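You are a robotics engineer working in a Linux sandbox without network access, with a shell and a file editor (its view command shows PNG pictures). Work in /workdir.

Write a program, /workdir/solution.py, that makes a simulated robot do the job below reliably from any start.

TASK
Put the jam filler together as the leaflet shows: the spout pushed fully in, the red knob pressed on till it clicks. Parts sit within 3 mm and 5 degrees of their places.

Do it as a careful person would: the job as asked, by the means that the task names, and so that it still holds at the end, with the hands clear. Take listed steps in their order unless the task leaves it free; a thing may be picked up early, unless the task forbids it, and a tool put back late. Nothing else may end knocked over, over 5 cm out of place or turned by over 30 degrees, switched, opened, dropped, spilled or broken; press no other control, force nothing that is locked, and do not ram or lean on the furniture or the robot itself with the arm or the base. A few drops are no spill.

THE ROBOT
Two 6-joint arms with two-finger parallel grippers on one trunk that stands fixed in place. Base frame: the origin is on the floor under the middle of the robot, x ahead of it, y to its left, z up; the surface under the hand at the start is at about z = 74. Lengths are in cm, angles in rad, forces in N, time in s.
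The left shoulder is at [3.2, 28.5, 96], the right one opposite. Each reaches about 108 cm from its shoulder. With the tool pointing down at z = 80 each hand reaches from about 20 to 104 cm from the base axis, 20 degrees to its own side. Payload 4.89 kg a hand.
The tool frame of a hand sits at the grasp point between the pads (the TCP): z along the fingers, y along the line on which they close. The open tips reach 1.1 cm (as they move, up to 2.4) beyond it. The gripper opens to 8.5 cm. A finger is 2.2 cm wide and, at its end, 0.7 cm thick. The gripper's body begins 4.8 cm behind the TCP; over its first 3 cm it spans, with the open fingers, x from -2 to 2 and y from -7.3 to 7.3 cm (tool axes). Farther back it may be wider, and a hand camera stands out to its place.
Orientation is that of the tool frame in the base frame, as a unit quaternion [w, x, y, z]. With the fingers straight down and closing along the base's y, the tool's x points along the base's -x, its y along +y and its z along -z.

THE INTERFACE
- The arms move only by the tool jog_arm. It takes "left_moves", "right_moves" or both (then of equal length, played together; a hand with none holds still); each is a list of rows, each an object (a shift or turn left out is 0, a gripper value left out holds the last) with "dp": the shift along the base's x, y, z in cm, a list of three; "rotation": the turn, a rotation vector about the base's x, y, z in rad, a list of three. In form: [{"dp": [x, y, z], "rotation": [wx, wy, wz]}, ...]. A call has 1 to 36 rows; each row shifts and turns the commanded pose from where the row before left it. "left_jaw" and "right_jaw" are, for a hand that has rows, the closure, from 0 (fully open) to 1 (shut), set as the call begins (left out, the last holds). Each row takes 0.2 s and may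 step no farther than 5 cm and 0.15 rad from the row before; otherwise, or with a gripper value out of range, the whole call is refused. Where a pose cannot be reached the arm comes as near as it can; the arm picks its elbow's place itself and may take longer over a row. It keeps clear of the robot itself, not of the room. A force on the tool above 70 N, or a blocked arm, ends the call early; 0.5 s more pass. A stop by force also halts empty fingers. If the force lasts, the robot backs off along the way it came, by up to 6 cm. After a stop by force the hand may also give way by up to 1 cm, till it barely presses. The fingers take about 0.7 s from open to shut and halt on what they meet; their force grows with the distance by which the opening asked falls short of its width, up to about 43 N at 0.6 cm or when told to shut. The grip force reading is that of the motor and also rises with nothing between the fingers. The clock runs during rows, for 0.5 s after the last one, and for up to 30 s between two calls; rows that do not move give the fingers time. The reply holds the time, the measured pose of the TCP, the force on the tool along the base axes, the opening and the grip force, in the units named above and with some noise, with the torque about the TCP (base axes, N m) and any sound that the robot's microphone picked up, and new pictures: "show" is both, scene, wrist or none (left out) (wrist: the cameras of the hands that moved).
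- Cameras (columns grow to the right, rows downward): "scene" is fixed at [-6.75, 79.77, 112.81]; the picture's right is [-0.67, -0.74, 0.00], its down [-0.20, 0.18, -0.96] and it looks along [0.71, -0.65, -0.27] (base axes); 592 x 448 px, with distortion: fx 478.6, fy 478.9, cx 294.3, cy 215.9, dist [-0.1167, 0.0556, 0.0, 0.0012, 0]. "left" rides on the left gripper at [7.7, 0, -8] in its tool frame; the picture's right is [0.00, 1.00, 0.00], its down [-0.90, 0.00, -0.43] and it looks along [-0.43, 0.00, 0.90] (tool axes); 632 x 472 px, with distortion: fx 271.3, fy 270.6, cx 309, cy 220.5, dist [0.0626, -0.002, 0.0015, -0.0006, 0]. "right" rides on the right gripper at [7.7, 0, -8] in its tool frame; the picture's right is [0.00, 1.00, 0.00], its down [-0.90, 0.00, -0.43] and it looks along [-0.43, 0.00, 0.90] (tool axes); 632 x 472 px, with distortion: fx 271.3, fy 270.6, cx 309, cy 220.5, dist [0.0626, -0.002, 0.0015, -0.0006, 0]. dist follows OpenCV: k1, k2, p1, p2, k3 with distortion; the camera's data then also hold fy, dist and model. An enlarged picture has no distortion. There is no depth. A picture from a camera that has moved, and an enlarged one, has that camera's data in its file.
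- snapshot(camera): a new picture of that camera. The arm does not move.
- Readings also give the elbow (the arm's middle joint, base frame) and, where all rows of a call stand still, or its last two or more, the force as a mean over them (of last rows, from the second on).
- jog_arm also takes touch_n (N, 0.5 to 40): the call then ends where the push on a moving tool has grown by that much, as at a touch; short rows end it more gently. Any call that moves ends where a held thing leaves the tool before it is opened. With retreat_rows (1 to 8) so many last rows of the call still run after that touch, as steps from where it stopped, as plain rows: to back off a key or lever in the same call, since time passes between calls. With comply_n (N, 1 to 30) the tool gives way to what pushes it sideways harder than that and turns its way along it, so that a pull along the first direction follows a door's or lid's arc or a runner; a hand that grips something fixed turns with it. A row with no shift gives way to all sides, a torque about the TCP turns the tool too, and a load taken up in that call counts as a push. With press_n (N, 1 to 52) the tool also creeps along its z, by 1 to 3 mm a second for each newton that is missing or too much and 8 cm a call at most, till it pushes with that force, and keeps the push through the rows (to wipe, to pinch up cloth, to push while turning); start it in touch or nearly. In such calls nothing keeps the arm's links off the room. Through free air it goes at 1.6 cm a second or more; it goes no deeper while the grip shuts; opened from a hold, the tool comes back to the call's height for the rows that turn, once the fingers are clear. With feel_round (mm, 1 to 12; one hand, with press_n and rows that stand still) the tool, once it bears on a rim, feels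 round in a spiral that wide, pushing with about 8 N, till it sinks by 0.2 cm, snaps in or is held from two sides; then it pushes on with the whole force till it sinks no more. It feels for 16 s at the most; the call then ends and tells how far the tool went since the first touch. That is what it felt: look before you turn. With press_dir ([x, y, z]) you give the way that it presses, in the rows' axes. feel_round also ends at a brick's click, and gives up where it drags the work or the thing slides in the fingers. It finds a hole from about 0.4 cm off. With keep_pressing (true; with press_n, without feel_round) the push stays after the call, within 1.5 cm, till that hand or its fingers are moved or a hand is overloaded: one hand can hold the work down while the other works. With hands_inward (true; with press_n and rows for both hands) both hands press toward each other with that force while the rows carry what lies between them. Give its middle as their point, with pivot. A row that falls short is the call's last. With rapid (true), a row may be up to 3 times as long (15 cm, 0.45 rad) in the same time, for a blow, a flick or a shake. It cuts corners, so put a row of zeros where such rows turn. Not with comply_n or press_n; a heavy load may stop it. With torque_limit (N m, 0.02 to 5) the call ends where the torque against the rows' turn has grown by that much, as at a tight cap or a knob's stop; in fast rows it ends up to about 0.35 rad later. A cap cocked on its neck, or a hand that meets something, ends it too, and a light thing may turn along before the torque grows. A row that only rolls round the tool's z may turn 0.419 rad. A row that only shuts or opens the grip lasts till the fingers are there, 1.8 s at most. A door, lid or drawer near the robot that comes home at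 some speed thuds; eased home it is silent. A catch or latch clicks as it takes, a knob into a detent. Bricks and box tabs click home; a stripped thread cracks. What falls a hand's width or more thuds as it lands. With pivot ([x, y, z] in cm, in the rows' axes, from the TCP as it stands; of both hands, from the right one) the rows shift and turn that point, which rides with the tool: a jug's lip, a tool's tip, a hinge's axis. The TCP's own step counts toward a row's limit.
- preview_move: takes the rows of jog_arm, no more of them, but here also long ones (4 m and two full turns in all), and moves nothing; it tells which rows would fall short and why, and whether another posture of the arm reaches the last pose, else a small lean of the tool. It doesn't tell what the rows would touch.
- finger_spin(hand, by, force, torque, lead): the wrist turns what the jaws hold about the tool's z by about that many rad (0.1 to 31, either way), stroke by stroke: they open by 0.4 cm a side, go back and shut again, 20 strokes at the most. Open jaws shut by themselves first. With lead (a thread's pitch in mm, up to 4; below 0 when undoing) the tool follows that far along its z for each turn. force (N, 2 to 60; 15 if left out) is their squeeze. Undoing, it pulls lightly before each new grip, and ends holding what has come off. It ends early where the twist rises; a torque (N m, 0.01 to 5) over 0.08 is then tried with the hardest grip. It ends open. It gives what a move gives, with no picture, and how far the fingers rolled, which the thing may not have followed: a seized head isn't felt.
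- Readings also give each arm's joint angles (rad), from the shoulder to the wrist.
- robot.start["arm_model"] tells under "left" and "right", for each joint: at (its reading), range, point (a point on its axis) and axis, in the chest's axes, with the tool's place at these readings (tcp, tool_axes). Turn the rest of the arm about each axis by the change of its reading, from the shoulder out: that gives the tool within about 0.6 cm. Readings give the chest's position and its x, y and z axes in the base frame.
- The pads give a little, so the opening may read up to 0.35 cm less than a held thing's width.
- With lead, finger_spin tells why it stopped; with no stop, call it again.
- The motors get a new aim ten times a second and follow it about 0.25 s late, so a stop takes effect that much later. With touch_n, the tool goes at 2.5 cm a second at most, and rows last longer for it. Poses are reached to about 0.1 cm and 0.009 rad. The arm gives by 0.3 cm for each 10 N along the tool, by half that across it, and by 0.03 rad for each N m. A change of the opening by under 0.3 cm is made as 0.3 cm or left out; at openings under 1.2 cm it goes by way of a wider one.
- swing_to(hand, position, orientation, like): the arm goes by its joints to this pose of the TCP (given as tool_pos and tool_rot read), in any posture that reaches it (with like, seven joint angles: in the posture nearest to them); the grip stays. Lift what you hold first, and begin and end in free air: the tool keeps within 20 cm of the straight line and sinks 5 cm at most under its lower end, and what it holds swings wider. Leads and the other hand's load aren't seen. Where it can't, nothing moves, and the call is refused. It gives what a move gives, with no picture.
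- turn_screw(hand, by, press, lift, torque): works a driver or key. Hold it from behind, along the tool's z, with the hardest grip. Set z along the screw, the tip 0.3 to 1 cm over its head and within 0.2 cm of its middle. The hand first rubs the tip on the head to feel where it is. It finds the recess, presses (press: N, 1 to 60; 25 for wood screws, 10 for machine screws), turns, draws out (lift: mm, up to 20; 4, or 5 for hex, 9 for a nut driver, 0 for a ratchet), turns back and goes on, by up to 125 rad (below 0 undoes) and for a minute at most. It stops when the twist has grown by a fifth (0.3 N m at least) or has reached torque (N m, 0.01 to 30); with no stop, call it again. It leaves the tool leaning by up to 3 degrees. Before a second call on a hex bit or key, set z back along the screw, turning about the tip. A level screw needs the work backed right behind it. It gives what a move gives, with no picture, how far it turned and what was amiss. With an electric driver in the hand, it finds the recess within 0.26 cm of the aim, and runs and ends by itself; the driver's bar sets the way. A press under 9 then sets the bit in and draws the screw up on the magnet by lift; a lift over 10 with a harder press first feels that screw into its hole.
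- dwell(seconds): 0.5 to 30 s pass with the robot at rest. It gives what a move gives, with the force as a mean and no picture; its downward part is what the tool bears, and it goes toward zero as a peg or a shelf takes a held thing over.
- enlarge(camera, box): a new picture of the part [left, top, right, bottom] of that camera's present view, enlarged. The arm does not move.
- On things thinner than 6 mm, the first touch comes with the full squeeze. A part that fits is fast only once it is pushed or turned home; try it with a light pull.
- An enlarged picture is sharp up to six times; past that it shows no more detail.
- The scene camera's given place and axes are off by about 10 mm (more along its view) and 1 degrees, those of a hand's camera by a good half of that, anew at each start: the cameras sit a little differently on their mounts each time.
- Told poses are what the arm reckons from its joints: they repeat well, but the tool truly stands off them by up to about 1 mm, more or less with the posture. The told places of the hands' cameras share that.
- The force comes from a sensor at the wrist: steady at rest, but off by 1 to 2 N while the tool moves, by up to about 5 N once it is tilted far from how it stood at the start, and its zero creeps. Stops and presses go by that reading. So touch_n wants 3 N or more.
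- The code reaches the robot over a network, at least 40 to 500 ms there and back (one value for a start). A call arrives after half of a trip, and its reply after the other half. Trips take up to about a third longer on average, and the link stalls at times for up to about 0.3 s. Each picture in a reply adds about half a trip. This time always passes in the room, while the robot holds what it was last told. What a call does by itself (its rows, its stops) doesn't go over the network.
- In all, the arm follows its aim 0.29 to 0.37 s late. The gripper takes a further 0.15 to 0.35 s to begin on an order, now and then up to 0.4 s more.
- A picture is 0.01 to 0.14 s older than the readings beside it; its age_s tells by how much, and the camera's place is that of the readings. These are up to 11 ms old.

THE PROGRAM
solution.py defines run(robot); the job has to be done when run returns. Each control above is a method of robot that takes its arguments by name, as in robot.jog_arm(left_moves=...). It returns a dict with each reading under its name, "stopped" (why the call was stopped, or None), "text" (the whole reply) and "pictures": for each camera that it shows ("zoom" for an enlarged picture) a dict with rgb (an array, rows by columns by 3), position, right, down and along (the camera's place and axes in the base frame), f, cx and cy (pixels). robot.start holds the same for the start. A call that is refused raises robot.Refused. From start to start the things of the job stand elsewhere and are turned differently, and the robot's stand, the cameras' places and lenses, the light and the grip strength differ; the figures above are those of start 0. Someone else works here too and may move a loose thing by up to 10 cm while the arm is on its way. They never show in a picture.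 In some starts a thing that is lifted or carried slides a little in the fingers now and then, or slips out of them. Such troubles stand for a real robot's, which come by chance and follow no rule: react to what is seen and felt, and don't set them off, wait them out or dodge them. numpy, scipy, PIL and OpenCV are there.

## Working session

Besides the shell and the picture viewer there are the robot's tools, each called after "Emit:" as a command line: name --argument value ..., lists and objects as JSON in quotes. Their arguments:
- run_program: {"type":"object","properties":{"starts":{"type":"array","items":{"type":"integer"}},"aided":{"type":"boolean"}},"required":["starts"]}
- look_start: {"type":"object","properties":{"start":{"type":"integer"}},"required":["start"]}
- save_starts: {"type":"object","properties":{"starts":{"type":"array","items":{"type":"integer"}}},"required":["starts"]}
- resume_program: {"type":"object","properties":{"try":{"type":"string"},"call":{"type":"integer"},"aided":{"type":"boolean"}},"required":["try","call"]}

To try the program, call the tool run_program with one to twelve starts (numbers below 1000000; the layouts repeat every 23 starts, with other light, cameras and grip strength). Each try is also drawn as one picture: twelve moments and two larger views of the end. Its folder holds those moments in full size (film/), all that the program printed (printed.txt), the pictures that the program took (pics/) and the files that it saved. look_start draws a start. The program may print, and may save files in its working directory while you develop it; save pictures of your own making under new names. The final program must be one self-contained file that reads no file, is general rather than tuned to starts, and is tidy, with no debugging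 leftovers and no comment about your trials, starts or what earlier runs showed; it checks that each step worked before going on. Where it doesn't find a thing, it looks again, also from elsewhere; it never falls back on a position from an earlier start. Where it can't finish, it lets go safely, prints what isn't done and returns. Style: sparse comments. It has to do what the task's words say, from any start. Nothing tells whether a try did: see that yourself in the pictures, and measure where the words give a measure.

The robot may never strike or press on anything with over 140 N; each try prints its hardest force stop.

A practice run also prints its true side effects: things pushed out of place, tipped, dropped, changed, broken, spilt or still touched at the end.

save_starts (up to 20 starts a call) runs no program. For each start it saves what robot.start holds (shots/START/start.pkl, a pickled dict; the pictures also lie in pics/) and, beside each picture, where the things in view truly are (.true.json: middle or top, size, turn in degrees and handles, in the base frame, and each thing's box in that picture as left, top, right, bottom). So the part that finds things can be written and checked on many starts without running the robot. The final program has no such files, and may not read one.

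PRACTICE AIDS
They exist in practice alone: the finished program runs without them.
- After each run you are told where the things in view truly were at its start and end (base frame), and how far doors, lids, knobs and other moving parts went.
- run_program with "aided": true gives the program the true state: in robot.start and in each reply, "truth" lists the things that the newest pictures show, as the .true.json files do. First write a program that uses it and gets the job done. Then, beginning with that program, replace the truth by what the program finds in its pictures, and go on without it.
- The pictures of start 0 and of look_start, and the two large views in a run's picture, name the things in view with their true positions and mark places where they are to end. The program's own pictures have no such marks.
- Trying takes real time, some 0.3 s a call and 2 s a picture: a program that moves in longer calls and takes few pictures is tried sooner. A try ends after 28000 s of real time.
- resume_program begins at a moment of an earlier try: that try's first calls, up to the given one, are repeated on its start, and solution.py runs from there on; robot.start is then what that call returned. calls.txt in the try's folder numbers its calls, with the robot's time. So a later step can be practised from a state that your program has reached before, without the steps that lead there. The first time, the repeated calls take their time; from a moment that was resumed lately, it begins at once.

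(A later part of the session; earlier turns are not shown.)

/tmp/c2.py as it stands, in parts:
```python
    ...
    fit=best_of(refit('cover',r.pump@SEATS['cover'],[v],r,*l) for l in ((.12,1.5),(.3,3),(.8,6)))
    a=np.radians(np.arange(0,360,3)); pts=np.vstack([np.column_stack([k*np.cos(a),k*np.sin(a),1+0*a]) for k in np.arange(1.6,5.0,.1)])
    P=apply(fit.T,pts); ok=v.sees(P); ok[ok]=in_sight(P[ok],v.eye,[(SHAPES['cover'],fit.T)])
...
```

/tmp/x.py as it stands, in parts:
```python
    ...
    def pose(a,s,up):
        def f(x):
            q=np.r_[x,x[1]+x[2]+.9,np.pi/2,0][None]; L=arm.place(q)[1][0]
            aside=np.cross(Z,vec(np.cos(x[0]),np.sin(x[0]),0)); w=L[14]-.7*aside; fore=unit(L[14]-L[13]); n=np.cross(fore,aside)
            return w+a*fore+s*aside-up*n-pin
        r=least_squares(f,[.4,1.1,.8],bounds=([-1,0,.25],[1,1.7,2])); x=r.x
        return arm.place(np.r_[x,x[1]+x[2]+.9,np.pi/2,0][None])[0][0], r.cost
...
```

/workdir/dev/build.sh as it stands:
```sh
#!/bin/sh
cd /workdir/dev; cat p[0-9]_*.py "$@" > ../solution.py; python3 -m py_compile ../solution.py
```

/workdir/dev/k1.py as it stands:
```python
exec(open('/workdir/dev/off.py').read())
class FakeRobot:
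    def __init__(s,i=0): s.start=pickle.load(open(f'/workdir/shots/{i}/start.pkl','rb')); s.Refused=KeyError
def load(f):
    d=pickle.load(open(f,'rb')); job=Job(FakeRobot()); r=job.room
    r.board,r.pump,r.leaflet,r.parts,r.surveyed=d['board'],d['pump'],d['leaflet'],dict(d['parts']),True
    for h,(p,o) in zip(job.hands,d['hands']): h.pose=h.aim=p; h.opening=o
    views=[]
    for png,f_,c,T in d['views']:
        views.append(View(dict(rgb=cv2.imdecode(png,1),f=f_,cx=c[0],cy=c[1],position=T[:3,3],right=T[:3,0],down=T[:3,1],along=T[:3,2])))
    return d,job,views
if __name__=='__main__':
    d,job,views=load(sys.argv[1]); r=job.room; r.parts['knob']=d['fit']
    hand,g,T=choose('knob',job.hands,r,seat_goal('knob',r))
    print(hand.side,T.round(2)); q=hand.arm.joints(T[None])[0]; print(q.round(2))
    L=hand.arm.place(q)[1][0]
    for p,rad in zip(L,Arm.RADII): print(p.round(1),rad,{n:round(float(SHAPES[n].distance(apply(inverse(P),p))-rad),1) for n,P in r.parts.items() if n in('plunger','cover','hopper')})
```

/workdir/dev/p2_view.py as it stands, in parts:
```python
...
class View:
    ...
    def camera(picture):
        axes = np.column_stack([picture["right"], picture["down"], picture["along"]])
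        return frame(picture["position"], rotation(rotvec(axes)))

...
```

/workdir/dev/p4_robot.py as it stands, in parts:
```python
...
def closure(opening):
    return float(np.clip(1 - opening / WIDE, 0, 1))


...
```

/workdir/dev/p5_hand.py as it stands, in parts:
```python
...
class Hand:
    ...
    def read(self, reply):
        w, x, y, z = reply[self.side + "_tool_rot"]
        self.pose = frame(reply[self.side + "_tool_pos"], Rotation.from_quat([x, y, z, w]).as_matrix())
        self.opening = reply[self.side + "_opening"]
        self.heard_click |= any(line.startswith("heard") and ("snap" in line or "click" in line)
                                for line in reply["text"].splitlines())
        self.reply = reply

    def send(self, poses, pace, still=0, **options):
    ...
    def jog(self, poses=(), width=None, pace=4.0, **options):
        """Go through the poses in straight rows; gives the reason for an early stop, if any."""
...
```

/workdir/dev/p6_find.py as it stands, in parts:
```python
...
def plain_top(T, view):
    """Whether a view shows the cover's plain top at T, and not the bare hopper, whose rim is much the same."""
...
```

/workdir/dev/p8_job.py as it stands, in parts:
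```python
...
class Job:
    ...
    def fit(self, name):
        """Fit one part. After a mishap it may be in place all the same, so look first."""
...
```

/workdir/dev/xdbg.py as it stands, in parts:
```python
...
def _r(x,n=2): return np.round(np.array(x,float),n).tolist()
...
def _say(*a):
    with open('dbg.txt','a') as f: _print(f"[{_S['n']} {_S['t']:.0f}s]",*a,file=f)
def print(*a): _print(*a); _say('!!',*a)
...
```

```bash
cd /workdir
cat > /tmp/c3.py <<'E'
s=open('/tmp/c2.py').read(); exec(s[:s.index("    a=np.radians(np.arange(0,360,3))")]+"    print(lab,round(fit.score,2),plain_top(fit.T,v),end=' | ')\n")
E
python3 -W ignore /tmp/c3.py; cat > dev/x13.py <<'E'

_DROP=['cover','cover']
_reach=Hand.reach
def _drop(self,poses,**k):
    if self.load in _DROP and len(poses)>3 and not self.wary:
        _DROP.remove(self.load)
        n=max(1,int(len(poses)*(.25+.7*((self.camera.focal*1000+len(_DROP)*.37)%1))))
        self.send(poses[:n],2.2); self.send((),1,still=3,**{self.side+'_jaw':closure(self.width+1.2)})
        _say('!! forced drop of',self.load,'at',_r((self.pose@self.hold-self.room.board)[:3,3],1))
        self.jog(width=0,still=5)
    return _reach(self,poses,**k)
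Hand.reach=_drop
E
dev/build.sh xdbg.py x13.py
```

```text
cover 0.84 True | cover 0.78 True | cover 0.77 True | cover 0.75 True | cover 0.79 True | cover 0.81 True | cover 0.72 True | cover 0.74 True | cover 0.71 True | cover 0.71 True | cover 0.77 True | cover 0.71 True | cover 0.76 True | cover 0.8 True | cover 0.78 True | cover 0.72 True | cover 0.74 True | cover 0.81 True | cover 0.68 True | cover 0.76 True | cover 0.78 True | cover 0.78 True | cover 0.45 False | cover 0.5 False | cover 0.76 True | cover 0.73 True | hopper 0.14 False | hopper 0.52 False | hopper 0.31 False | hopper 0.5 False | hopper 0.53 False | hopper 0.52 False | hopper 0.49 False | hopper 0.52 False | hopper 0.34 False | hopper 0.54 False | hopper 0.69 False | hopper 0.47 False | hopper 0.53 False | hopper 0.55 False | hopper 0.49 False | hopper 0.45 False | hopper 0.44 False | hopper 0.14 False | hopper 0.07 False | hopper 0.53 False | hopper 0.33 False | hopper 0.43 False | hopper 0.45 False | hopper 0.39 False | hopper 0.08 False | hopper 0.48 False | 
```

Emit:
run_program --starts '[231,236,237,241]' --aided true

```text
start 231: the program ran to its end; ended at 628 s after 270 calls; force stops 0; side effects: none; picture: runs/049_start231/film.png
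truly, at the start (base frame, cm): valve ball middle [74.0, 7.0, 77.0], turned -90.0 degrees; return spring middle [79.7, 10.2, 76.8], turned -28.0 degrees; plunger middle [89.0, 6.0, 81.5], turned -90.0 degrees; jam hopper middle [90.7, -25.8, 79.2], turned -117.0 degrees; hopper cover middle [74.5, -30.8, 76.6], turned -148.0 degrees; filling spout middle [72.5, -4.9, 77.2], turned 169.0 degrees; palm knob middle [87.5, 14.5, 76.7], turned 18.0 degrees; leaflet middle [85.4, 44.7, 87.3], turned -82.0 degrees; filler board middle [81.5, -6.0, 75.7], turned -90.0 degrees
truly, at the end (base frame, cm): valve ball middle [86.0, -6.0, 78.8], turned -53.0 degrees; return spring middle [86.1, -6.0, 80.4], turned -35.0 degrees; plunger middle [86.1, -6.0, 88.3], turned -90.0 degrees; jam hopper middle [86.0, -6.0, 86.2], turned -127.0 degrees; hopper cover middle [86.1, -6.0, 90.9], turned 30.0 degrees; filling spout middle [78.9, -6.0, 79.7], turned -6.0 degrees; palm knob middle [86.1, -6.0, 95.0], turned -71.0 degrees
the cover slipped out of the fingers
the cover slipped out of the fingers

start 236: the program ran to its end; ended at 641 s after 268 calls; force stops 0; side effects: none; picture: runs/049_start236/film.png
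truly, at the start (base frame, cm): valve ball middle [74.0, 7.0, 77.0], turned -90.0 degrees; return spring middle [67.9, 19.0, 75.6], turned 57.0 degrees; plunger middle [89.0, 6.0, 81.5], turned -90.0 degrees; jam hopper middle [90.8, -31.0, 79.2], turned 12.0 degrees; hopper cover middle [72.9, -22.6, 76.6], turned 144.0 degrees; filling spout middle [72.5, -4.9, 77.2], turned 170.0 degrees; palm knob middle [79.4, 13.9, 76.7], turned -26.0 degrees; leaflet middle [84.8, 45.3, 87.3], turned -98.0 degrees
truly, at the end (base frame, cm): valve ball middle [86.0, -6.0, 78.8], turned -102.0 degrees; return spring middle [86.0, -6.0, 80.4], turned 33.0 degrees; plunger middle [86.0, -6.0, 88.3], turned -93.0 degrees; jam hopper middle [86.1, -6.0, 86.2], turned 18.0 degrees; hopper cover middle [86.1, -5.9, 90.9], turned -48.0 degrees; filling spout middle [78.9, -6.0, 79.7], turned 72.0 degrees; palm knob middle [86.0, -6.0, 95.0], turned 14.0 degrees
the cover slipped out of the fingers
the cover slipped out of the fingers

start 237: the program ran to its end; ended at 693 s after 279 calls; force stops 0; side effects: none; picture: runs/049_start237/film.png
truly, at the start (base frame, cm): valve ball middle [74.0, 7.0, 77.0], turned -90.0 degrees; return spring middle [91.3, 14.3, 76.8], turned -6.0 degrees; plunger middle [89.0, 6.0, 81.5], turned -90.0 degrees; jam hopper middle [93.6, -26.6, 79.2], turned 152.0 degrees; hopper cover middle [70.3, -20.9, 76.6], turned 80.0 degrees; filling spout middle [72.5, -4.9, 77.2], turned 172.0 degrees; palm knob middle [68.6, 21.7, 75.5], turned -32.0 degrees; leaflet middle [82.8, 44.4, 87.3], turned -90.0 degrees; filler pump middle [84.5, -6.0, 79.5], turned -90.0 degrees; filler board middle [81.5, -6.0, 75.7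], turned -90.0 degrees
truly, at the end (base frame, cm): valve ball middle [86.0, -6.0, 78.8], turned -100.0 degrees; return spring middle [85.9, -6.1, 80.4], turned 1.0 degrees; plunger middle [86.0, -6.0, 88.3], turned -90.0 degrees; jam hopper middle [86.0, -6.0, 86.2], turned 161.0 degrees; hopper cover middle [86.0, -6.0, 90.9], turned -109.0 degrees; filling spout middle [78.9, -6.0, 79.7], turned 72.0 degrees; palm knob middle [86.0, -6.0, 95.0], turned -101.0 degrees
the cover slipped out of the fingers
the cover slipped out of the fingers

start 241: the program ran to its end; ended at 771 s after 299 calls; force stops 0; side effects: none; picture: runs/049_start241/film.png
truly, at the start (base frame, cm): valve ball middle [64.0, -3.0, 77.0], turned -90.0 degrees; return spring middle [74.7, -1.3, 76.8], turned -100.0 degrees; plunger middle [79.0, -4.0, 81.5], turned -90.0 degrees; jam hopper middle [80.8, -39.3, 79.2], turned 27.0 degrees; hopper cover middle [64.7, -42.9, 76.4], turned -119.0 degrees; filling spout middle [62.6, -14.9, 77.2], turned 180.0 degrees; palm knob middle [79.7, 2.0, 76.7], turned 10.0 degrees; leaflet middle [71.7, 34.5, 87.3], turned -88.0 degrees; filler pump middle [74.5, -16.0, 79.5], turned -90.0 degrees; filler board middle [71.5, -16.0, 75.7], turned -90.0 degrees
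truly, at the end (base frame, cm): valve ball middle [76.0, -16.0, 78.8], turned -100.0 degrees; return spring middle [76.0, -16.0, 80.4], turned 120.0 degrees; plunger middle [76.1, -16.0, 88.3], turned -100.0 degrees; jam hopper middle [76.0, -16.0, 86.2], turned -50.0 degrees; hopper cover middle [76.1, -16.0, 90.9], turned -94.0 degrees; filling spout middle [68.9, -16.0, 79.7], turned 72.0 degrees; palm knob middle [76.1, -16.0, 95.0], turned -10.0 degrees; leaflet middle [71.7, 34.5, 87.3], turned -88.0 degrees
the hopper slipped out of the fingers
the cover slipped out of the fingers
the cover slipped out of the fingers
```

```bash
cd /workdir; python3 -W ignore dev/lg.py runs/049*; python3 -W ignore /tmp/c2.py | grep " cover " | awk '$5<0.6'
```

```text
== 049_start231
[38 62s] stock ball,plunger,spout,cover,knob,hopper,spring
[119 290s]    miss right [0.01,-0.02,-0.29] [0.0,0.005,-0.003] 7 {'pace': 4.2}
[158 367s] !! forced drop of cover at [-5.5,-11.9,15.3]
[160 372s]   last fit [0.84]
[160 372s] !! the cover slipped out of the fingers
[163 376s] seated cover False [0.44,0.18] [0.05,0.02,-0.33] 1.4 err[5.38,12.39,13.52] tilt 1/5
[176 403s]    jog right F [0.0,-0.4,-0.7] open 3.77  ['heard: thud']
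[176 403s] !! forced drop of cover at [-9.1,-14.7,12.2]
[178 409s]   last fit [0.84]
[178 409s] !! the cover slipped out of the fingers
[181 411s] seated cover False [0.5,0.28] [0.02,0.06,-0.39] 0.1 err[9.15,14.44,13.86] tilt 0/0
[212 487s] plan knob:left w3.6 th-20 sp2 p0.7 z[0.1,0.3,-1.0]
[270 628s] end
== 049_start236
[38 61s] stock ball,plunger,spout,cover,knob,hopper,spring
[58 146s] aligned ball [0.62,0.35] dhold [0.04,0.05,0.01] 0.0 err[0.03,0.07,0.01] tilt 0/0 far
[61 152s] aligned ball [0.46,0.26] dhold [0.0,0.04,-0.03] 0.0 err[0.02,0.1,-0.05] tilt 0/0 close
[81 215s] picked 0.21 moved [0.11,0.03,0.0] open 2.0 36.4
[84 220s] aligned spring [0.37,0.16] dhold [0.04,0.08,-0.01] 0.6 err[0.01,0.06,-0.04] tilt 1/1 far
[156 388s]    jog right F [-0.2,0.2,0.0] open 3.84  ['heard: thud']
[156 388s] !! forced drop of cover at [-4.9,-9.8,18.1]
[158 394s]   last fit [0.81]
[158 394s] !! the cover slipped out of the fingers
[161 398s] seated cover False [0.26,0.32] [0.06,0.06,-0.19] 2.2 err[4.97,10.51,13.2] tilt 2/12
[174 425s]    jog right F [0.1,0.4,0.0] open 3.8  ['heard: thud']
[174 425s] !! forced drop of cover at [-9.3,-7.3,10.4]
[176 431s]   last fit [0.84]
[176 431s] !! the cover slipped out of the fingers
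[179 433s] seated cover False [0.54,0.29] [0.15,0.06,-0.45] 0.3 err[10.26,7.21,13.04] tilt 0/11
[210 503s] plan knob:right w3.6 th-10 sp2 p0.5 z[0.2,-0.1,-1.0]
[268 641s] end
== 049_start237
[38 56s] stock ball,plunger,spout,cover,knob,hopper,spring
[117 305s]    miss right [0.02,0.01,-0.29] [-0.002,0.009,-0.003] 7 {'pace': 4.2}
[162 422s] !! forced drop of cover at [-13.8,-8.5,11.8]
[164 428s]   last fit [0.82]
[164 428s] !! the cover slipped out of the fingers
[167 431s] seated cover False [0.56,0.21] [0.23,0.19,-0.72] 0.2 err[14.08,8.59,13.49] tilt 0/0
[180 456s]    jog right F [-0.3,-0.4,0.5] open 3.76  ['heard: thud']
[180 456s] !! forced drop of cover at [-10.6,-8.2,12.2]
[182 461s]   last fit [0.83]
[182 461s] !! the cover slipped out of the fingers
[185 463s] seated cover False [0.54,0.31] [0.25,0.12,-0.69] 0.7 err[11.0,8.43,12.72] tilt 1/10
[209 523s]    miss right [0.07,0.02,-0.44] [-0.001,0.002,-0.0] 15 {'pace': 4.2}
[238 594s]    miss right [-0.03,0.01,-0.31] [0.004,0.006,-0.0] 4 {'pace': 4.2}
[279 693s] end
== 049_start241
[38 66s] stock ball,plunger,spout,cover,knob,hopper,spring
[78 211s] picked 0.2 moved [0.05,-0.32,-0.0] open 2.0 40.5
[81 230s]    miss right [0.3,-0.26,0.26] [-0.0,0.002,-0.0] 44 {'pace': 2.2}
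[87 236s] aligned spring [0.29,0.17] dhold [0.0,-0.01,0.0] 0.8 err[-0.02,0.06,-0.06] tilt 1/1 close
[131 349s]    jog right F [-0.7,-0.3,0.5] open 0.0 row 8 (right hand): the held thing left the tool []
[133 354s]   last fit [0.48]
[133 354s] !! the hopper slipped out of the fingers
[136 357s] seated hopper False [0.03,0.14] [0.2,0.6,-0.33] 12.5 err[-1.68,32.83,7.97] tilt 12/61
[140 365s] inspect hopper False [0.24,0.23] [4.3,-18.0,3.6] [0.87,-0.0,0.49] err[2.45,14.26,0.87] tilt 60/61 alt 0.1
[152 394s] stock spout,cover,knob,hopper
[190 513s]    jog right F [-0.1,0.4,-0.5] open 3.85  ['heard: thud']
[190 513s] !! forced drop of cover at [-4.3,-9.9,16.5]
[192 519s]   last fit [0.77]
[192 519s] !! the cover slipped out of the fingers
[195 521s] seated cover False [0.55,0.34] [0.1,0.06,-0.31] 1.4 err[4.32,10.59,12.99] tilt 1/12
[208 548s] !! forced drop of cover at [-13.8,-13.0,7.6]
[210 554s]   last fit [0.75]
[210 554s] !! the cover slipped out of the fingers
[213 559s] seated cover False [0.28,0.29] [0.19,-0.03,-0.41] 2.2 err[14.11,12.9,13.79] tilt 2/0
[292 754s]    jog right F [0.4,0.4,0.4] open 2.29 row 11 (right hand): touch []
[299 771s] end
245 cover 190 score 0.45 busy 0.111 >.5 0.102 g [ 77. 118. 156.] rel 1.17 >1 0.144 white 0.85
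245 cover 221 score 0.50 busy 0.138 >.5 0.122 g [ 66. 103. 165.] rel 1.84 >1 0.212 white 0.75
```

```bash
cd /workdir; dev/build.sh; awk 'length>120{print FILENAME": "FNR": "length}' solution.py; python3 - <<'E'
import ast,re,collections
s=open('solution.py').read(); t=ast.parse(s)
names=collections.Counter(re.findall(r'[A-Za-z_]\w*',s))
for n in ast.walk(t):
    if isinstance(n,(ast.FunctionDef,ast.ClassDef)) and names[n.name]<2: print('unused',n.name)
    if isinstance(n,ast.Name) and isinstance(n.ctx,ast.Store) and names[n.id]<2: print('unused var',n.id)
    if isinstance(n,ast.Attribute) and isinstance(n.ctx,ast.Store) and names[n.attr]<2: print('unused attr',n.attr)
E
grep -n "open(\|truth\|pickle\|_say" solution.py; sed -n 1,30p solution.py; diff <(cat dev/final_043.py) solution.py
```

```text
"""Assemble the jam filler in the leaflet's order: ball, spring, plunger, hopper, cover, knob, spout.

Things are found by fitting their shapes to the edges in the pictures. Each part is looked at closely, gripped,
sighted in the fingers over its opening, slid home by touch and then checked by another look.
Lengths are in cm; poses are 4 x 4 matrices in the base frame.
"""
import functools
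import itertools

import cv2
import numpy as np
from scipy.optimize import least_squares
from scipy.spatial.transform import Rotation

X, Y, Z = np.eye(3)
RNG = np.random.default_rng(0)


# ---------------------------------------------------------------- geometry

def vec(*values):
    return np.array(values, float)


def unit(v):
    return v / np.maximum(np.linalg.norm(v, axis=-1, keepdims=True), 1e-9)


def length(v):
    return np.linalg.norm(v, axis=-1)
769c769
<         self.berth = 1.0
---
>         self.berth, self.wary = 1.0, False
815,816c815,816
<             mishap = f"the {name} slipped out of the fingers"
<         elif stopped == "leant":
---
>             self.recoil(f"the {name} slipped out of the fingers")
>         if stopped == "leant":
818,820c818,821
<             mishap = f"the {self.side} arm touched something"
<         else:
<             return stopped
---
>             self.recoil(f"the {self.side} arm touched something")
>         return stopped
> 
>     def recoil(self, mishap):
824,826c825,827
<     def reach(self, poses, **options):
<         """Go through free air, and insist on arriving."""
<         goal = poses[-1]
---
>     def reach(self, poses, pace):
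>         """Go through free air, and insist on arriving; a wary hand stops at a touch."""
>         goal, options = poses[-1], {"touch_n": 15} if self.wary else {}
828c829
<             stopped = self.jog(poses, **options)
---
>             stopped = self.jog(poses, pace=pace, **options)
832c833
<             if stopped or miss > 2:
---
>             if stopped or miss > 2 or length(np.array(self.reply[self.side + "_ft_force"])) > 15:
834,835c835,836
<             poses, options = [goal], {"pace": 1.0}
<         raise Trouble(f"the {self.side} arm did not arrive ({stopped})")
---
>             poses, pace, options = [goal], 1.0, {"touch_n": 8, "still": 2}
>         self.recoil(f"the {self.side} arm did not arrive ({stopped})")
948c949
<         pace, stops = 3.0 if self.load else 4.2, [self.aim]
---
>         pace, stops = 2.2 if self.load else 4.2, [self.aim]
1164a1166,1167
>     if name == "knob":
>         colour[PLATE.distance(apply(inverse(room.pump), spots)) < 1.5] *= 0.3
1186c1189
<             fits[-1].rank = fits[-1].score + 2 * colour[close].max() * (name == "spring")
---
>             fits[-1].rank = fits[-1].score + {"spring": 2, "knob": 0.3}.get(name, 0) * colour[close].max()
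1222a1226,1236
> def plain_top(T, view):
>     """Whether a view shows the cover's plain top at T, and not the bare hopper, whose rim is much the same."""
>     points = apply(T, np.array([turn(Z, a) @ (r, 0, 1) for a in range(0, 360, 5) for r in np.arange(1.6, 5, 0.1)]))
>     points = points[view.sees(points) & in_sight(points, view.eye, [(SHAPES["cover"], T)])]
>     if len(points) < 300:
>         return False
>     uv = view.project(points)[None]
>     relief = view.sample(np.sqrt(view.tensor[..., 0] + view.tensor[..., 2]), uv).mean()
>     return relief * view.scale(points[0]) < 0.55 * np.median(view.sample(channels(view)[1], uv))
> 
> 
1251c1265
<     "knob": (3.6, ((1.6, 0.8), (1.6, 0.4), (1.9, 0.3)), range(0, 181, 10)),
---
>     "knob": (3.6, ((1.6, 1.3), (1.6, 0.8), (1.6, 0.4), (1.9, 0.3)), range(0, 181, 10)),
1348a1363
>     inland = np.minimum(edge - 0.5 * SHAPES[name].radius, (grid[:, 0] - TABLE.centre[0] + TABLE.half[0]) / 3)
1354c1369
<         free = np.minimum(free, edge - 0.5 * SHAPES[name].radius) + 0.3 * RNG.random(len(free))
---
>         free = np.minimum(free, inland) + 0.3 * RNG.random(len(free))
1395c1410
<         self.leads, self.done, self.clicked = {}, [], False
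---
>         self.leads, self.done, self.offered, self.clicked = {}, [], None, False
1497a1513,1519
>     def credible(self, name, fit):
>         """Whether a close fit is the part itself: it meets enough edges and cuts into nothing that is fitted."""
>         stack = Body(*PUMP.shapes, *self.assembly(("plunger", "hopper", "cover", "knob")))
>         gap = clearance([(stack, self.room.pump)], apply(fit.T, SKINS[name]))
>         on_hopper = name == "cover" and length((fit.T - self.room.pump @ SEATS[name])[:3, 3]) < 5
>         return fit.score > SURE[name] and gap > -0.6 and (not on_hopper or plain_top(fit.T, fit.views[0]))
> 
1511c1533,1534
<         return fit.T if len(fit.scores) == 2 and fit.score > SURE[name] and min(fit.scores) > 0.5 * SURE[name] else None
---
>         clear = len(fit.scores) == 2 and min(fit.scores) > 0.5 * SURE[name]
>         return fit.T if clear and self.credible(name, fit) else None
1574c1597
<         if fit.score < SURE[name]:
---
>         if not self.credible(name, fit):
1593,1598c1616,1622
<         leeway = freedom((0.2, 0.2, 0.02), 0, 30 * (name == "spring"), part[:3, 2])
<         fit = best_of(Fit(LOOKS[name], part, [view], leeway) for _ in range(2))
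<         if fit.score < 0.8 * SURE[name]:
<             raise Trouble(f"the {name} is not where it was")
<         T = shifted(T, fit.centre - middle(name, part))
<         room.parts[name], way = fit.T, room.way_out(name, fit.T)
---
>         if in_sight(apply(part, SKINS[name]) + 0.2 * Z, view.eye, view.screens).mean() > 0.55:
>             leeway = freedom((0.2, 0.2, 0.02), 0, 30 * (name == "spring"), part[:3, 2])
>             fit = best_of(Fit(LOOKS[name], part, [view], leeway) for _ in range(2))
>             if fit.score < 0.8 * SURE[name]:
>                 raise Trouble(f"the {name} is not where it was")
>             T, part = shifted(T, fit.centre - middle(name, part)), fit.T
>         room.parts[name], way = part, room.way_out(name, part)
1605c1629
<         if not 0.45 * grip.width < hand.opening < grip.width + 0.5:
---
>         if not max(0.45 * grip.width, grip.width - 0.45) < hand.opening < grip.width + 0.4:
1610c1634
<         hand.load, hand.hold = name, motion(inverse(T) @ fit.T, grip.hold) @ inverse(T) @ fit.T
---
>         hand.load, hand.hold = name, motion(inverse(T) @ part, grip.hold) @ inverse(T) @ part
1701a1726
>         self.offered = name
1787a1813
>             hand.wary = True
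1800a1827
>             hand.wary = False
1809c1836
<                 if not (trouble and self.fitted(name)):
---
>                 if not (self.offered == name and self.fitted(name)):
```

```bash
cd /workdir; cp solution.py dev/final_050.py
```

```text
(no output)
```

Emit:
run_program --starts '[248,249,250,251,252,253,254,255]'

```text
start 248: the program ran to its end; ended at 745 s after 282 calls; force stops 0; side effects: none; picture: runs/050_start248/film.png
truly, at the start (base frame, cm): valve ball middle [69.0, 7.0, 77.0], turned -90.0 degrees; return spring middle [85.5, 17.5, 76.8], turned -54.0 degrees; plunger middle [84.0, 6.0, 81.5], turned -90.0 degrees; jam hopper middle [88.4, -26.5, 79.2], turned 80.0 degrees; hopper cover middle [68.2, -31.0, 76.6], turned 62.0 degrees; filling spout middle [67.5, -4.9, 77.2], turned 169.0 degrees; palm knob middle [76.9, 19.1, 76.7], turned 76.0 degrees; leaflet middle [80.2, 44.8, 87.3], turned -93.0 degrees; filler pump middle [79.5, -6.0, 79.5], turned -90.0 degrees; filler board middle [76.5, -6.0, 75.7], turned -90.0 degrees
truly, at the end (base frame, cm): valve ball middle [81.0, -6.0, 78.8], turned -32.0 degrees; return spring middle [81.0, -6.0, 80.4], turned 156.0 degrees; plunger middle [81.1, -6.0, 88.3], turned -20.0 degrees; jam hopper middle [81.0, -6.1, 86.2], turned 103.0 degrees; hopper cover middle [81.0, -6.0, 90.9], turned 83.0 degrees; filling spout middle [73.9, -6.0, 79.7], turned -48.0 degrees; palm knob middle [81.1, -6.0, 95.0], turned 45.0 degrees
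the spring is not where it was
the spring slipped out of the fingers

start 249: the program ran to its end; ended at 734 s after 258 calls; force stops 0; side effects: none; picture: runs/050_start249/film.png
truly, at the start (base frame, cm): valve ball middle [69.0, 7.0, 77.0], turned -90.0 degrees; return spring middle [65.2, -12.6, 76.8], turned -16.0 degrees; plunger middle [84.0, 6.0, 81.5], turned -90.0 degrees; jam hopper middle [86.0, -29.3, 79.2], turned 50.0 degrees; hopper cover middle [68.0, -28.8, 76.6], turned -83.0 degrees; filling spout middle [67.5, -4.9, 77.2], turned 169.0 degrees; palm knob middle [73.6, 14.0, 76.7], turned -113.0 degrees; leaflet middle [74.1, 45.6, 87.3], turned -84.0 degrees; filler pump middle [79.5, -6.0, 79.5], turned -90.0 degrees; filler board middle [76.5, -6.0, 75.7], turned -90.0 degrees
truly, at the end (base frame, cm): valve ball middle [81.0, -6.0, 78.8], turned -97.0 degrees; return spring middle [81.1, -6.1, 80.4], turned -1.0 degrees; plunger middle [81.0, -6.1, 88.3], turned -10.0 degrees; jam hopper middle [81.0, -6.0, 86.2], turned -65.0 degrees; hopper cover middle [81.0, -6.0, 90.9], turned -63.0 degrees; filling spout middle [73.9, -6.0, 79.7], turned 9.0 degrees; palm knob middle [81.0, -6.1, 95.0], turned -118.0 degrees; leaflet middle [74.1, 45.6, 87.3], turned -84.0 degrees
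the hopper slipped out of the fingers

start 250: the program ran to its end; ended at 635 s after 229 calls; force stops 0; side effects: none; picture: runs/050_start250/film.png
truly, at the start (base frame, cm): valve ball middle [74.0, 7.0, 77.0], turned -90.0 degrees; return spring middle [70.3, 12.4, 76.8], turned -52.0 degrees; plunger middle [89.0, 6.0, 81.5], turned -90.0 degrees; jam hopper middle [98.2, -23.1, 78.4], turned 71.0 degrees; hopper cover middle [75.7, -31.8, 76.6], turned -103.0 degrees; filling spout middle [72.5, -4.9, 77.2], turned 172.0 degrees; palm knob middle [87.1, 17.8, 76.7], turned -161.0 degrees; leaflet middle [85.7, 44.5, 87.3], turned -91.0 degrees; filler board middle [81.5, -6.0, 75.7], turned -90.0 degrees; filler pump middle [84.5, -6.0, 79.5], turned -90.0 degrees
truly, at the end (base frame, cm): valve ball middle [86.0, -6.0, 78.8], turned -91.0 degrees; return spring middle [85.9, -6.1, 80.4], turned -60.0 degrees; plunger middle [86.0, -6.0, 88.3], turned -91.0 degrees; jam hopper middle [86.0, -6.0, 86.2], turned 79.0 degrees; hopper cover middle [86.0, -6.0, 90.9], turned 146.0 degrees; filling spout middle [78.9, -6.0, 79.7], turned -26.0 degrees; palm knob middle [86.0, -6.0, 95.0], turned 148.0 degrees

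start 251: the program ran to its end; ended at 695 s after 269 calls; force stops 0; side effects: none; picture: runs/050_start251/film.png
truly, at the start (base frame, cm): valve ball middle [64.0, 7.0, 77.0], turned -90.0 degrees; return spring middle [80.5, 18.9, 76.8], turned -24.0 degrees; plunger middle [79.0, 6.0, 81.5], turned -90.0 degrees; jam hopper middle [83.6, -28.8, 79.2], turned 63.0 degrees; hopper cover middle [62.2, -27.9, 76.6], turned -101.0 degrees; filling spout middle [62.5, -4.9, 77.2], turned 169.0 degrees; palm knob middle [68.8, 15.0, 76.7], turned -11.0 degrees; leaflet middle [71.6, 45.5, 87.3], turned -89.0 degrees; filler pump middle [74.5, -6.0, 79.5], turned -90.0 degrees; filler board middle [71.5, -6.0, 75.7], turned -90.0 degrees
truly, at the end (base frame, cm): valve ball middle [76.0, -6.0, 78.8], turned -100.0 degrees; return spring middle [76.0, -6.0, 80.4], turned -48.0 degrees; plunger middle [76.0, -6.1, 88.3], turned -100.0 degrees; jam hopper middle [76.0, -6.0, 86.2], turned 81.0 degrees; hopper cover middle [76.0, -6.0, 90.9], turned -81.0 degrees; filling spout middle [68.9, -6.0, 79.7], turned 70.0 degrees; palm knob middle [76.0, -6.1, 95.0], turned -22.0 degrees; leaflet middle [71.6, 45.5, 87.3], turned -89.0 degrees
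the fingers missed the spring

start 252: the program ran to its end; ended at 563 s after 229 calls; force stops 0; side effects: none; picture: runs/050_start252/film.png
truly, at the start (base frame, cm): valve ball middle [74.0, 7.0, 77.0], turned -90.0 degrees; return spring middle [79.2, 12.8, 76.8], turned -7.0 degrees; plunger middle [89.0, 6.0, 81.5], turned -90.0 degrees; jam hopper middle [98.4, -24.0, 78.4], turned 19.0 degrees; hopper cover middle [71.9, -28.3, 76.6], turned -19.0 degrees; filling spout middle [72.5, -4.9, 77.2], turned 171.0 degrees; palm knob middle [82.7, 17.4, 76.7], turned 8.0 degrees; filler board middle [81.5, -6.0, 75.7], turned -90.0 degrees; filler pump middle [84.5, -6.0, 79.5], turned -90.0 degrees
truly, at the end (base frame, cm): valve ball middle [86.0, -5.9, 78.8], turned -110.0 degrees; return spring middle [86.0, -6.0, 80.4], turned -30.0 degrees; plunger middle [86.0, -6.0, 88.3], turned -90.0 degrees; jam hopper middle [86.1, -6.0, 86.2], turned 32.0 degrees; hopper cover middle [86.1, -6.0, 90.9], turned -129.0 degrees; filling spout middle [78.9, -6.0, 79.7], turned -37.0 degrees; palm knob middle [86.0, -6.0, 95.0], turned -1.0 degrees

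start 253: the program ran to its end; ended at 539 s after 227 calls; force stops 0; side effects: none; picture: runs/050_start253/film.png
truly, at the start (base frame, cm): valve ball middle [64.0, 7.0, 77.0], turned -90.0 degrees; return spring middle [66.4, 12.2, 76.8], turned 50.0 degrees; plunger middle [79.0, 6.0, 81.5], turned -90.0 degrees; jam hopper middle [83.6, -27.0, 79.2], turned 119.0 degrees; hopper cover middle [66.1, -26.6, 76.6], turned 47.0 degrees; filling spout middle [62.5, -4.9, 77.2], turned 169.0 degrees; palm knob middle [60.1, 13.6, 76.7], turned 168.0 degrees; leaflet middle [71.7, 45.4, 87.3], turned -83.0 degrees; filler pump middle [74.5, -6.0, 79.5], turned -90.0 degrees; filler board middle [71.5, -6.0, 75.7], turned -90.0 degrees
truly, at the end (base frame, cm): valve ball middle [76.0, -6.0, 78.8], turned -65.0 degrees; return spring middle [76.0, -6.1, 80.4], turned 38.0 degrees; plunger middle [76.0, -6.0, 88.3], turned -100.0 degrees; jam hopper middle [76.0, -6.0, 86.2], turned 136.0 degrees; hopper cover middle [76.1, -6.0, 90.9], turned 67.0 degrees; filling spout middle [68.9, -6.0, 79.7], turned 72.0 degrees; palm knob middle [76.0, -6.0, 95.0], turned 149.0 degrees; leaflet middle [71.7, 45.4, 87.3], turned -83.0 degrees

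start 254: the program ran to its end; ended at 576 s after 237 calls; force stops 0; side effects: none; picture: runs/050_start254/film.png
truly, at the start (base frame, cm): valve ball middle [74.0, 7.0, 77.0], turned -90.0 degrees; return spring middle [79.7, 10.2, 76.8], turned -28.0 degrees; plunger middle [89.0, 6.0, 81.5], turned -90.0 degrees; jam hopper middle [90.7, -25.8, 79.2], turned -117.0 degrees; hopper cover middle [74.5, -30.8, 76.6], turned -148.0 degrees; filling spout middle [72.5, -4.9, 77.2], turned 169.0 degrees; palm knob middle [87.5, 14.5, 76.7], turned 18.0 degrees; filler pump middle [84.5, -6.0, 79.5], turned -90.0 degrees; filler board middle [81.5, -6.0, 75.7], turned -90.0 degrees
truly, at the end (base frame, cm): valve ball middle [86.0, -6.0, 78.8], turned -86.0 degrees; return spring middle [86.1, -6.1, 80.4], turned -22.0 degrees; plunger middle [86.0, -6.0, 88.3], turned -90.0 degrees; jam hopper middle [86.0, -6.0, 86.2], turned -119.0 degrees; hopper cover middle [86.1, -6.0, 90.9], turned 102.0 degrees; filling spout middle [78.9, -6.0, 79.7], turned -31.0 degrees; palm knob middle [86.0, -6.0, 95.0], turned 8.0 degrees

start 255: the program ran to its end; ended at 550 s after 235 calls; force stops 0; side effects: none; picture: runs/050_start255/film.png
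truly, at the start (base frame, cm): valve ball middle [74.0, 7.0, 77.0], turned -90.0 degrees; return spring middle [76.4, 11.1, 76.8], turned -73.0 degrees; plunger middle [89.0, 6.0, 81.5], turned -90.0 degrees; jam hopper middle [98.8, -27.5, 77.7], turned -115.0 degrees; hopper cover middle [72.6, -32.3, 76.3], turned -140.0 degrees; filling spout middle [72.5, -4.9, 77.2], turned 175.0 degrees; palm knob middle [85.8, 18.8, 76.7], turned -8.0 degrees; leaflet middle [78.7, 45.1, 87.3], turned -85.0 degrees; filler pump middle [84.5, -6.0, 79.5], turned -90.0 degrees
truly, at the end (base frame, cm): valve ball middle [86.0, -6.0, 78.8], turned -100.0 degrees; return spring middle [86.0, -6.0, 80.4], turned -48.0 degrees; plunger middle [86.0, -6.0, 88.3], turned -90.0 degrees; jam hopper middle [86.0, -6.0, 86.2], turned -10.0 degrees; hopper cover middle [86.0, -6.0, 90.9], turned 121.0 degrees; filling spout middle [78.9, -6.1, 79.7], turned -25.0 degrees; palm knob middle [86.0, -6.0, 95.0], turned -67.0 degrees
```

View /workdir/runs/050_start248/film.png

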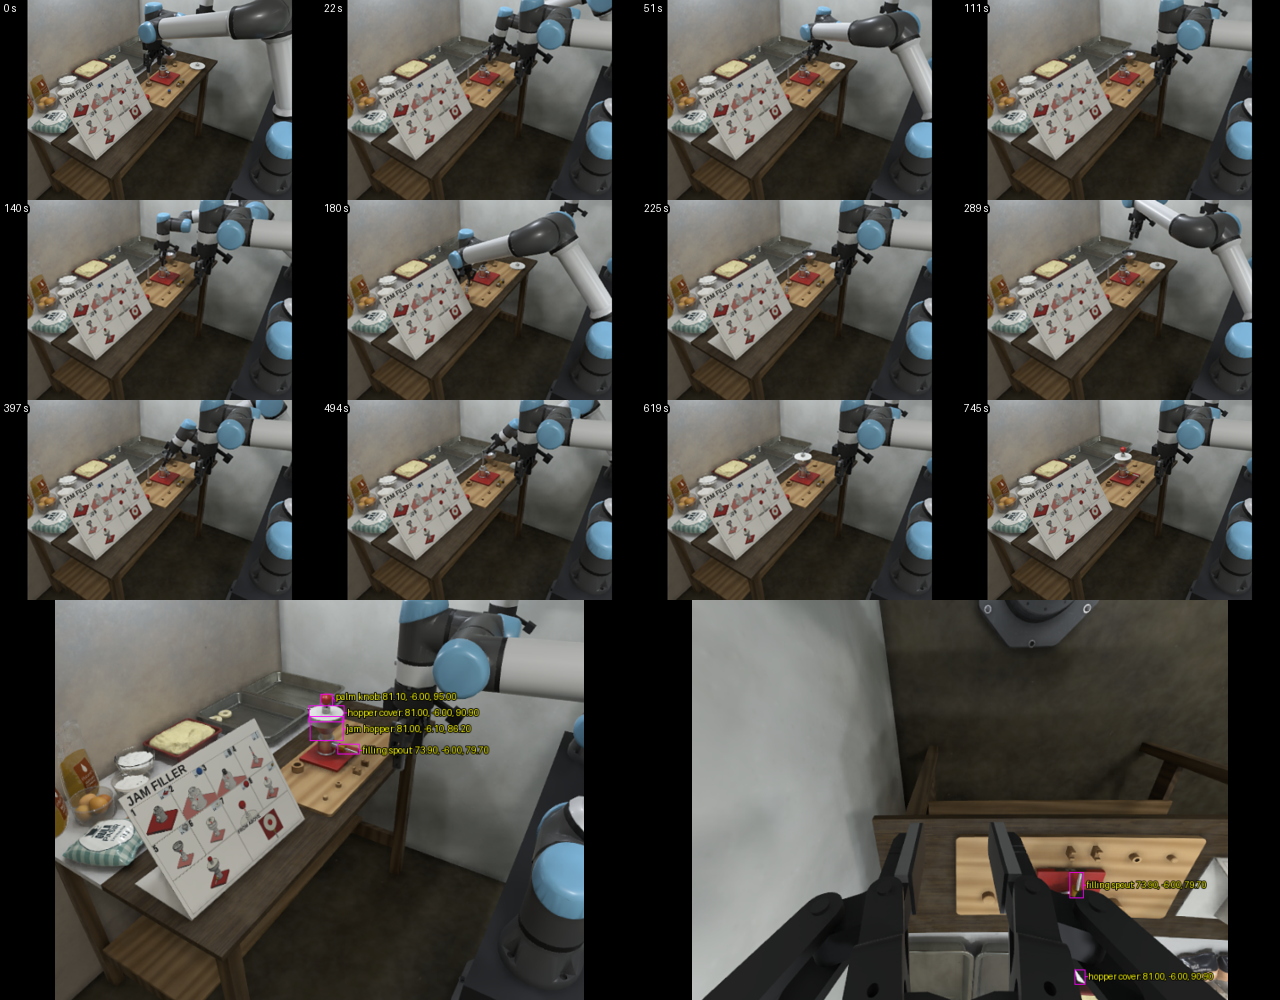

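Emit:
run_program --starts '[256,257,258,259,260,261,262,263]'

```text
start 256: the program ran to its end; ended at 676 s after 229 calls; force stops 0; side effects: none; picture: runs/051_start256/film.png
truly, at the start (base frame, cm): valve ball middle [64.0, -3.0, 77.0], turned -90.0 degrees; return spring middle [87.1, 3.2, 75.0], turned 90.0 degrees; plunger middle [79.0, -4.0, 81.5], turned -90.0 degrees; jam hopper middle [83.0, -34.2, 79.2], turned 153.0 degrees; hopper cover middle [66.3, -39.1, 76.6], turned 38.0 degrees; filling spout middle [62.5, -14.9, 77.2], turned 173.0 degrees; palm knob middle [57.2, 2.9, 75.5], turned 144.0 degrees; leaflet middle [75.5, 35.0, 87.3], turned -83.0 degrees; filler pump middle [74.5, -16.0, 79.5], turned -90.0 degrees; filler board middle [71.5, -16.0, 75.7], turned -90.0 degrees
truly, at the end (base frame, cm): valve ball middle [76.0, -16.0, 78.8], turned -101.0 degrees; return spring middle [76.1, -16.0, 80.4], turned 100.0 degrees; plunger middle [76.1, -16.0, 88.3], turned -100.0 degrees; jam hopper middle [76.0, -16.0, 86.2], turned 166.0 degrees; hopper cover middle [76.1, -16.0, 90.9], turned 58.0 degrees; filling spout middle [68.9, -16.0, 79.7], turned 7.0 degrees; palm knob middle [76.1, -16.0, 95.0], turned 153.0 degrees; leaflet middle [75.5, 35.0, 87.3], turned -83.0 degrees

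start 257: the program ran to its end; ended at 611 s after 232 calls; force stops 0; side effects: none; picture: runs/051_start257/film.png
truly, at the start (base frame, cm): valve ball middle [74.0, 7.0, 77.0], turned -90.0 degrees; return spring middle [80.6, 6.2, 76.8], turned -161.0 degrees; plunger middle [89.0, 6.0, 81.5], turned -90.0 degrees; jam hopper middle [91.3, -22.6, 79.2], turned 26.0 degrees; hopper cover middle [74.7, -24.5, 76.6], turned -90.0 degrees; filling spout middle [72.5, -4.9, 77.2], turned 169.0 degrees; palm knob middle [92.6, 14.0, 76.7], turned 18.0 degrees; leaflet middle [80.5, 46.1, 87.3], turned -89.0 degrees; filler pump middle [84.5, -6.0, 79.5], turned -90.0 degrees; filler board middle [81.5, -6.0, 75.7], turned -90.0 degrees
truly, at the end (base frame, cm): valve ball middle [86.0, -6.0, 78.8], turned -101.0 degrees; return spring middle [86.0, -6.0, 80.4], turned -161.0 degrees; plunger middle [86.0, -6.0, 88.3], turned -93.0 degrees; jam hopper middle [86.0, -6.1, 86.2], turned 40.0 degrees; hopper cover middle [86.0, -6.0, 90.9], turned 160.0 degrees; filling spout middle [78.9, -6.0, 79.7], turned -62.0 degrees; palm knob middle [86.0, -6.0, 95.0], turned -41.0 degrees

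start 258: the program ran to its end; ended at 544 s after 227 calls; force stops 0; side effects: none; picture: runs/051_start258/film.png
truly, at the start (base frame, cm): valve ball middle [69.0, 2.0, 77.0], turned -90.0 degrees; return spring middle [67.5, 6.4, 76.8], turned -151.0 degrees; plunger middle [84.0, 1.0, 81.5], turned -90.0 degrees; jam hopper middle [85.3, -32.8, 79.2], turned 77.0 degrees; hopper cover middle [67.1, -29.4, 76.6], turned 46.0 degrees; filling spout middle [67.5, -9.9, 77.2], turned 169.0 degrees; palm knob middle [73.3, 5.5, 76.7], turned -72.0 degrees; leaflet middle [78.0, 41.6, 87.3], turned -92.0 degrees
truly, at the end (base frame, cm): valve ball middle [81.0, -11.0, 78.8], turned 99.0 degrees; return spring middle [81.0, -11.0, 80.4], turned -180.0 degrees; plunger middle [81.0, -11.0, 88.3], turned -10.0 degrees; jam hopper middle [81.1, -11.0, 86.2], turned 68.0 degrees; hopper cover middle [81.1, -11.0, 90.9], turned 56.0 degrees; filling spout middle [73.9, -11.0, 79.7], turned 73.0 degrees; palm knob middle [81.0, -11.0, 95.0], turned -82.0 degrees

start 259: the program ran to its end; ended at 586 s after 228 calls; force stops 0; side effects: none; picture: runs/051_start259/film.png
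truly, at the start (base frame, cm): valve ball middle [74.0, 7.0, 77.0], turned -90.0 degrees; return spring middle [67.9, 19.0, 75.6], turned 57.0 degrees; plunger middle [89.0, 6.0, 81.5], turned -90.0 degrees; jam hopper middle [90.8, -31.0, 79.2], turned 12.0 degrees; hopper cover middle [72.9, -22.6, 76.6], turned 144.0 degrees; filling spout middle [72.5, -4.9, 77.2], turned 170.0 degrees; palm knob middle [79.4, 13.9, 76.7], turned -26.0 degrees; leaflet middle [84.8, 45.3, 87.3], turned -98.0 degrees; filler board middle [81.5, -6.0, 75.7], turned -90.0 degrees; filler pump middle [84.5, -6.0, 79.5], turned -90.0 degrees
truly, at the end (base frame, cm): valve ball middle [86.0, -6.0, 78.8], turned -100.0 degrees; return spring middle [86.0, -6.0, 80.4], turned 33.0 degrees; jam hopper middle [86.0, -6.0, 86.2], turned 14.0 degrees; hopper cover middle [86.0, -6.0, 90.9], turned 24.0 degrees; filling spout middle [78.9, -6.0, 79.7], turned -33.0 degrees; palm knob middle [86.0, -6.0, 95.0], turned -36.0 degrees

start 260: the program ran to its end; ended at 671 s after 230 calls; force stops 0; side effects: none; picture: runs/051_start260/film.png
truly, at the start (base frame, cm): valve ball middle [74.0, 7.0, 77.0], turned -90.0 degrees; return spring middle [91.3, 14.3, 76.8], turned -6.0 degrees; plunger middle [89.0, 6.0, 81.5], turned -90.0 degrees; jam hopper middle [93.6, -26.6, 79.2], turned 152.0 degrees; hopper cover middle [70.3, -20.9, 76.6], turned 80.0 degrees; filling spout middle [72.5, -4.9, 77.2], turned 172.0 degrees; palm knob middle [68.6, 21.7, 75.5], turned -32.0 degrees; filler pump middle [84.5, -6.0, 79.5], turned -90.0 degrees; filler board middle [81.5, -6.0, 75.7], turned -90.0 degrees; leaflet middle [82.8, 44.4, 87.3], turned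 -90.0 degrees
truly, at the end (base frame, cm): valve ball middle [85.9, -6.0, 78.8], turned -84.0 degrees; return spring middle [85.9, -6.0, 80.4], turned -2.0 degrees; plunger middle [85.9, -6.0, 88.3], turned -90.0 degrees; jam hopper middle [86.0, -6.0, 86.2], turned 161.0 degrees; hopper cover middle [85.9, -5.9, 90.9], turned -40.0 degrees; filling spout middle [78.8, -6.0, 79.7], turned 72.0 degrees; palm knob middle [85.9, -6.0, 95.0], turned -102.0 degrees

start 261: the program ran to its end; ended at 639 s after 230 calls; force stops 0; side effects: none; picture: runs/051_start261/film.png
truly, at the start (base frame, cm): valve ball middle [69.0, 7.0, 77.0], turned -90.0 degrees; return spring middle [80.4, 16.9, 76.8], turned -43.0 degrees; plunger middle [84.0, 6.0, 81.5], turned -90.0 degrees; jam hopper middle [83.3, -38.6, 77.8], turned -179.0 degrees; hopper cover middle [67.1, -22.4, 76.6], turned -169.0 degrees; filling spout middle [67.5, -4.9, 77.2], turned 177.0 degrees; palm knob middle [76.4, 5.3, 76.7], turned -116.0 degrees; filler pump middle [79.5, -6.0, 79.5], turned -90.0 degrees; filler board middle [76.5, -6.0, 75.7], turned -90.0 degrees
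truly, at the end (base frame, cm): valve ball middle [81.0, -6.0, 78.8], turned -99.0 degrees; return spring middle [81.0, -6.0, 80.4], turned -33.0 degrees; plunger middle [81.1, -6.0, 88.3], turned -10.0 degrees; jam hopper middle [81.0, -6.1, 86.2], turned 32.0 degrees; hopper cover middle [81.0, -6.1, 90.9], turned -159.0 degrees; filling spout middle [73.9, -6.1, 79.7], turned 75.0 degrees; palm knob middle [81.1, -6.0, 95.0], turned -145.0 degrees

start 262: the program ran to its end; ended at 565 s after 223 calls; force stops 0; side effects: none; picture: runs/051_start262/film.png
truly, at the start (base frame, cm): valve ball middle [64.0, 7.0, 77.0], turned -90.0 degrees; return spring middle [62.7, 11.1, 76.8], turned -84.0 degrees; plunger middle [79.0, 6.0, 81.5], turned -90.0 degrees; jam hopper middle [82.7, -26.3, 79.2], turned 13.0 degrees; hopper cover middle [62.7, -22.7, 76.6], turned -95.0 degrees; filling spout middle [62.5, -4.9, 77.2], turned 169.0 degrees; palm knob middle [81.2, 16.6, 76.7], turned 36.0 degrees; leaflet middle [72.9, 46.4, 87.3], turned -91.0 degrees; filler pump middle [74.5, -6.0, 79.5], turned -90.0 degrees; filler board middle [71.5, -6.0, 75.7], turned -90.0 degrees
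truly, at the end (base frame, cm): valve ball middle [76.0, -6.0, 78.8], turned -90.0 degrees; return spring middle [76.0, -6.0, 80.4], turned -85.0 degrees; plunger middle [76.0, -6.0, 88.3], turned -100.0 degrees; jam hopper middle [76.0, -5.9, 86.2], turned 32.0 degrees; hopper cover middle [76.0, -6.0, 90.9], turned -85.0 degrees; filling spout middle [68.9, -6.0, 79.7], turned -43.0 degrees; palm knob middle [76.0, -6.0, 95.0], turned 66.0 degrees; leaflet middle [72.9, 46.4, 87.3], turned -91.0 degrees

start 263: the program ran to its end; ended at 558 s after 226 calls; force stops 0; side effects: none; picture: runs/051_start263/film.png
truly, at the start (base frame, cm): valve ball middle [64.0, 7.0, 77.0], turned -90.0 degrees; return spring middle [63.4, -14.8, 76.8], turned -53.0 degrees; plunger middle [79.0, 6.0, 81.5], turned -90.0 degrees; jam hopper middle [77.2, -20.4, 79.2], turned 179.0 degrees; hopper cover middle [63.3, -32.9, 76.4], turned -78.0 degrees; filling spout middle [62.5, -4.9, 77.2], turned 174.0 degrees; palm knob middle [85.7, 7.0, 75.5], turned -45.0 degrees; leaflet middle [68.1, 45.4, 87.3], turned -91.0 degrees; filler pump middle [74.5, -6.0, 79.5], turned -90.0 degrees; filler board middle [71.5, -6.0, 75.7], turned -90.0 degrees
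truly, at the end (base frame, cm): valve ball middle [76.0, -6.0, 78.8], turned -100.0 degrees; return spring middle [76.0, -6.1, 80.4], turned -46.0 degrees; plunger middle [76.0, -6.0, 88.3], turned -97.0 degrees; jam hopper middle [76.0, -6.0, 86.2], turned -170.0 degrees; hopper cover middle [76.1, -6.0, 90.9], turned -54.0 degrees; filling spout middle [68.9, -6.0, 79.7], turned -3.0 degrees; palm knob middle [76.0, -6.0, 95.0], turned -25.0 degrees; leaflet middle [68.1, 45.4, 87.3], turned -91.0 degrees
```

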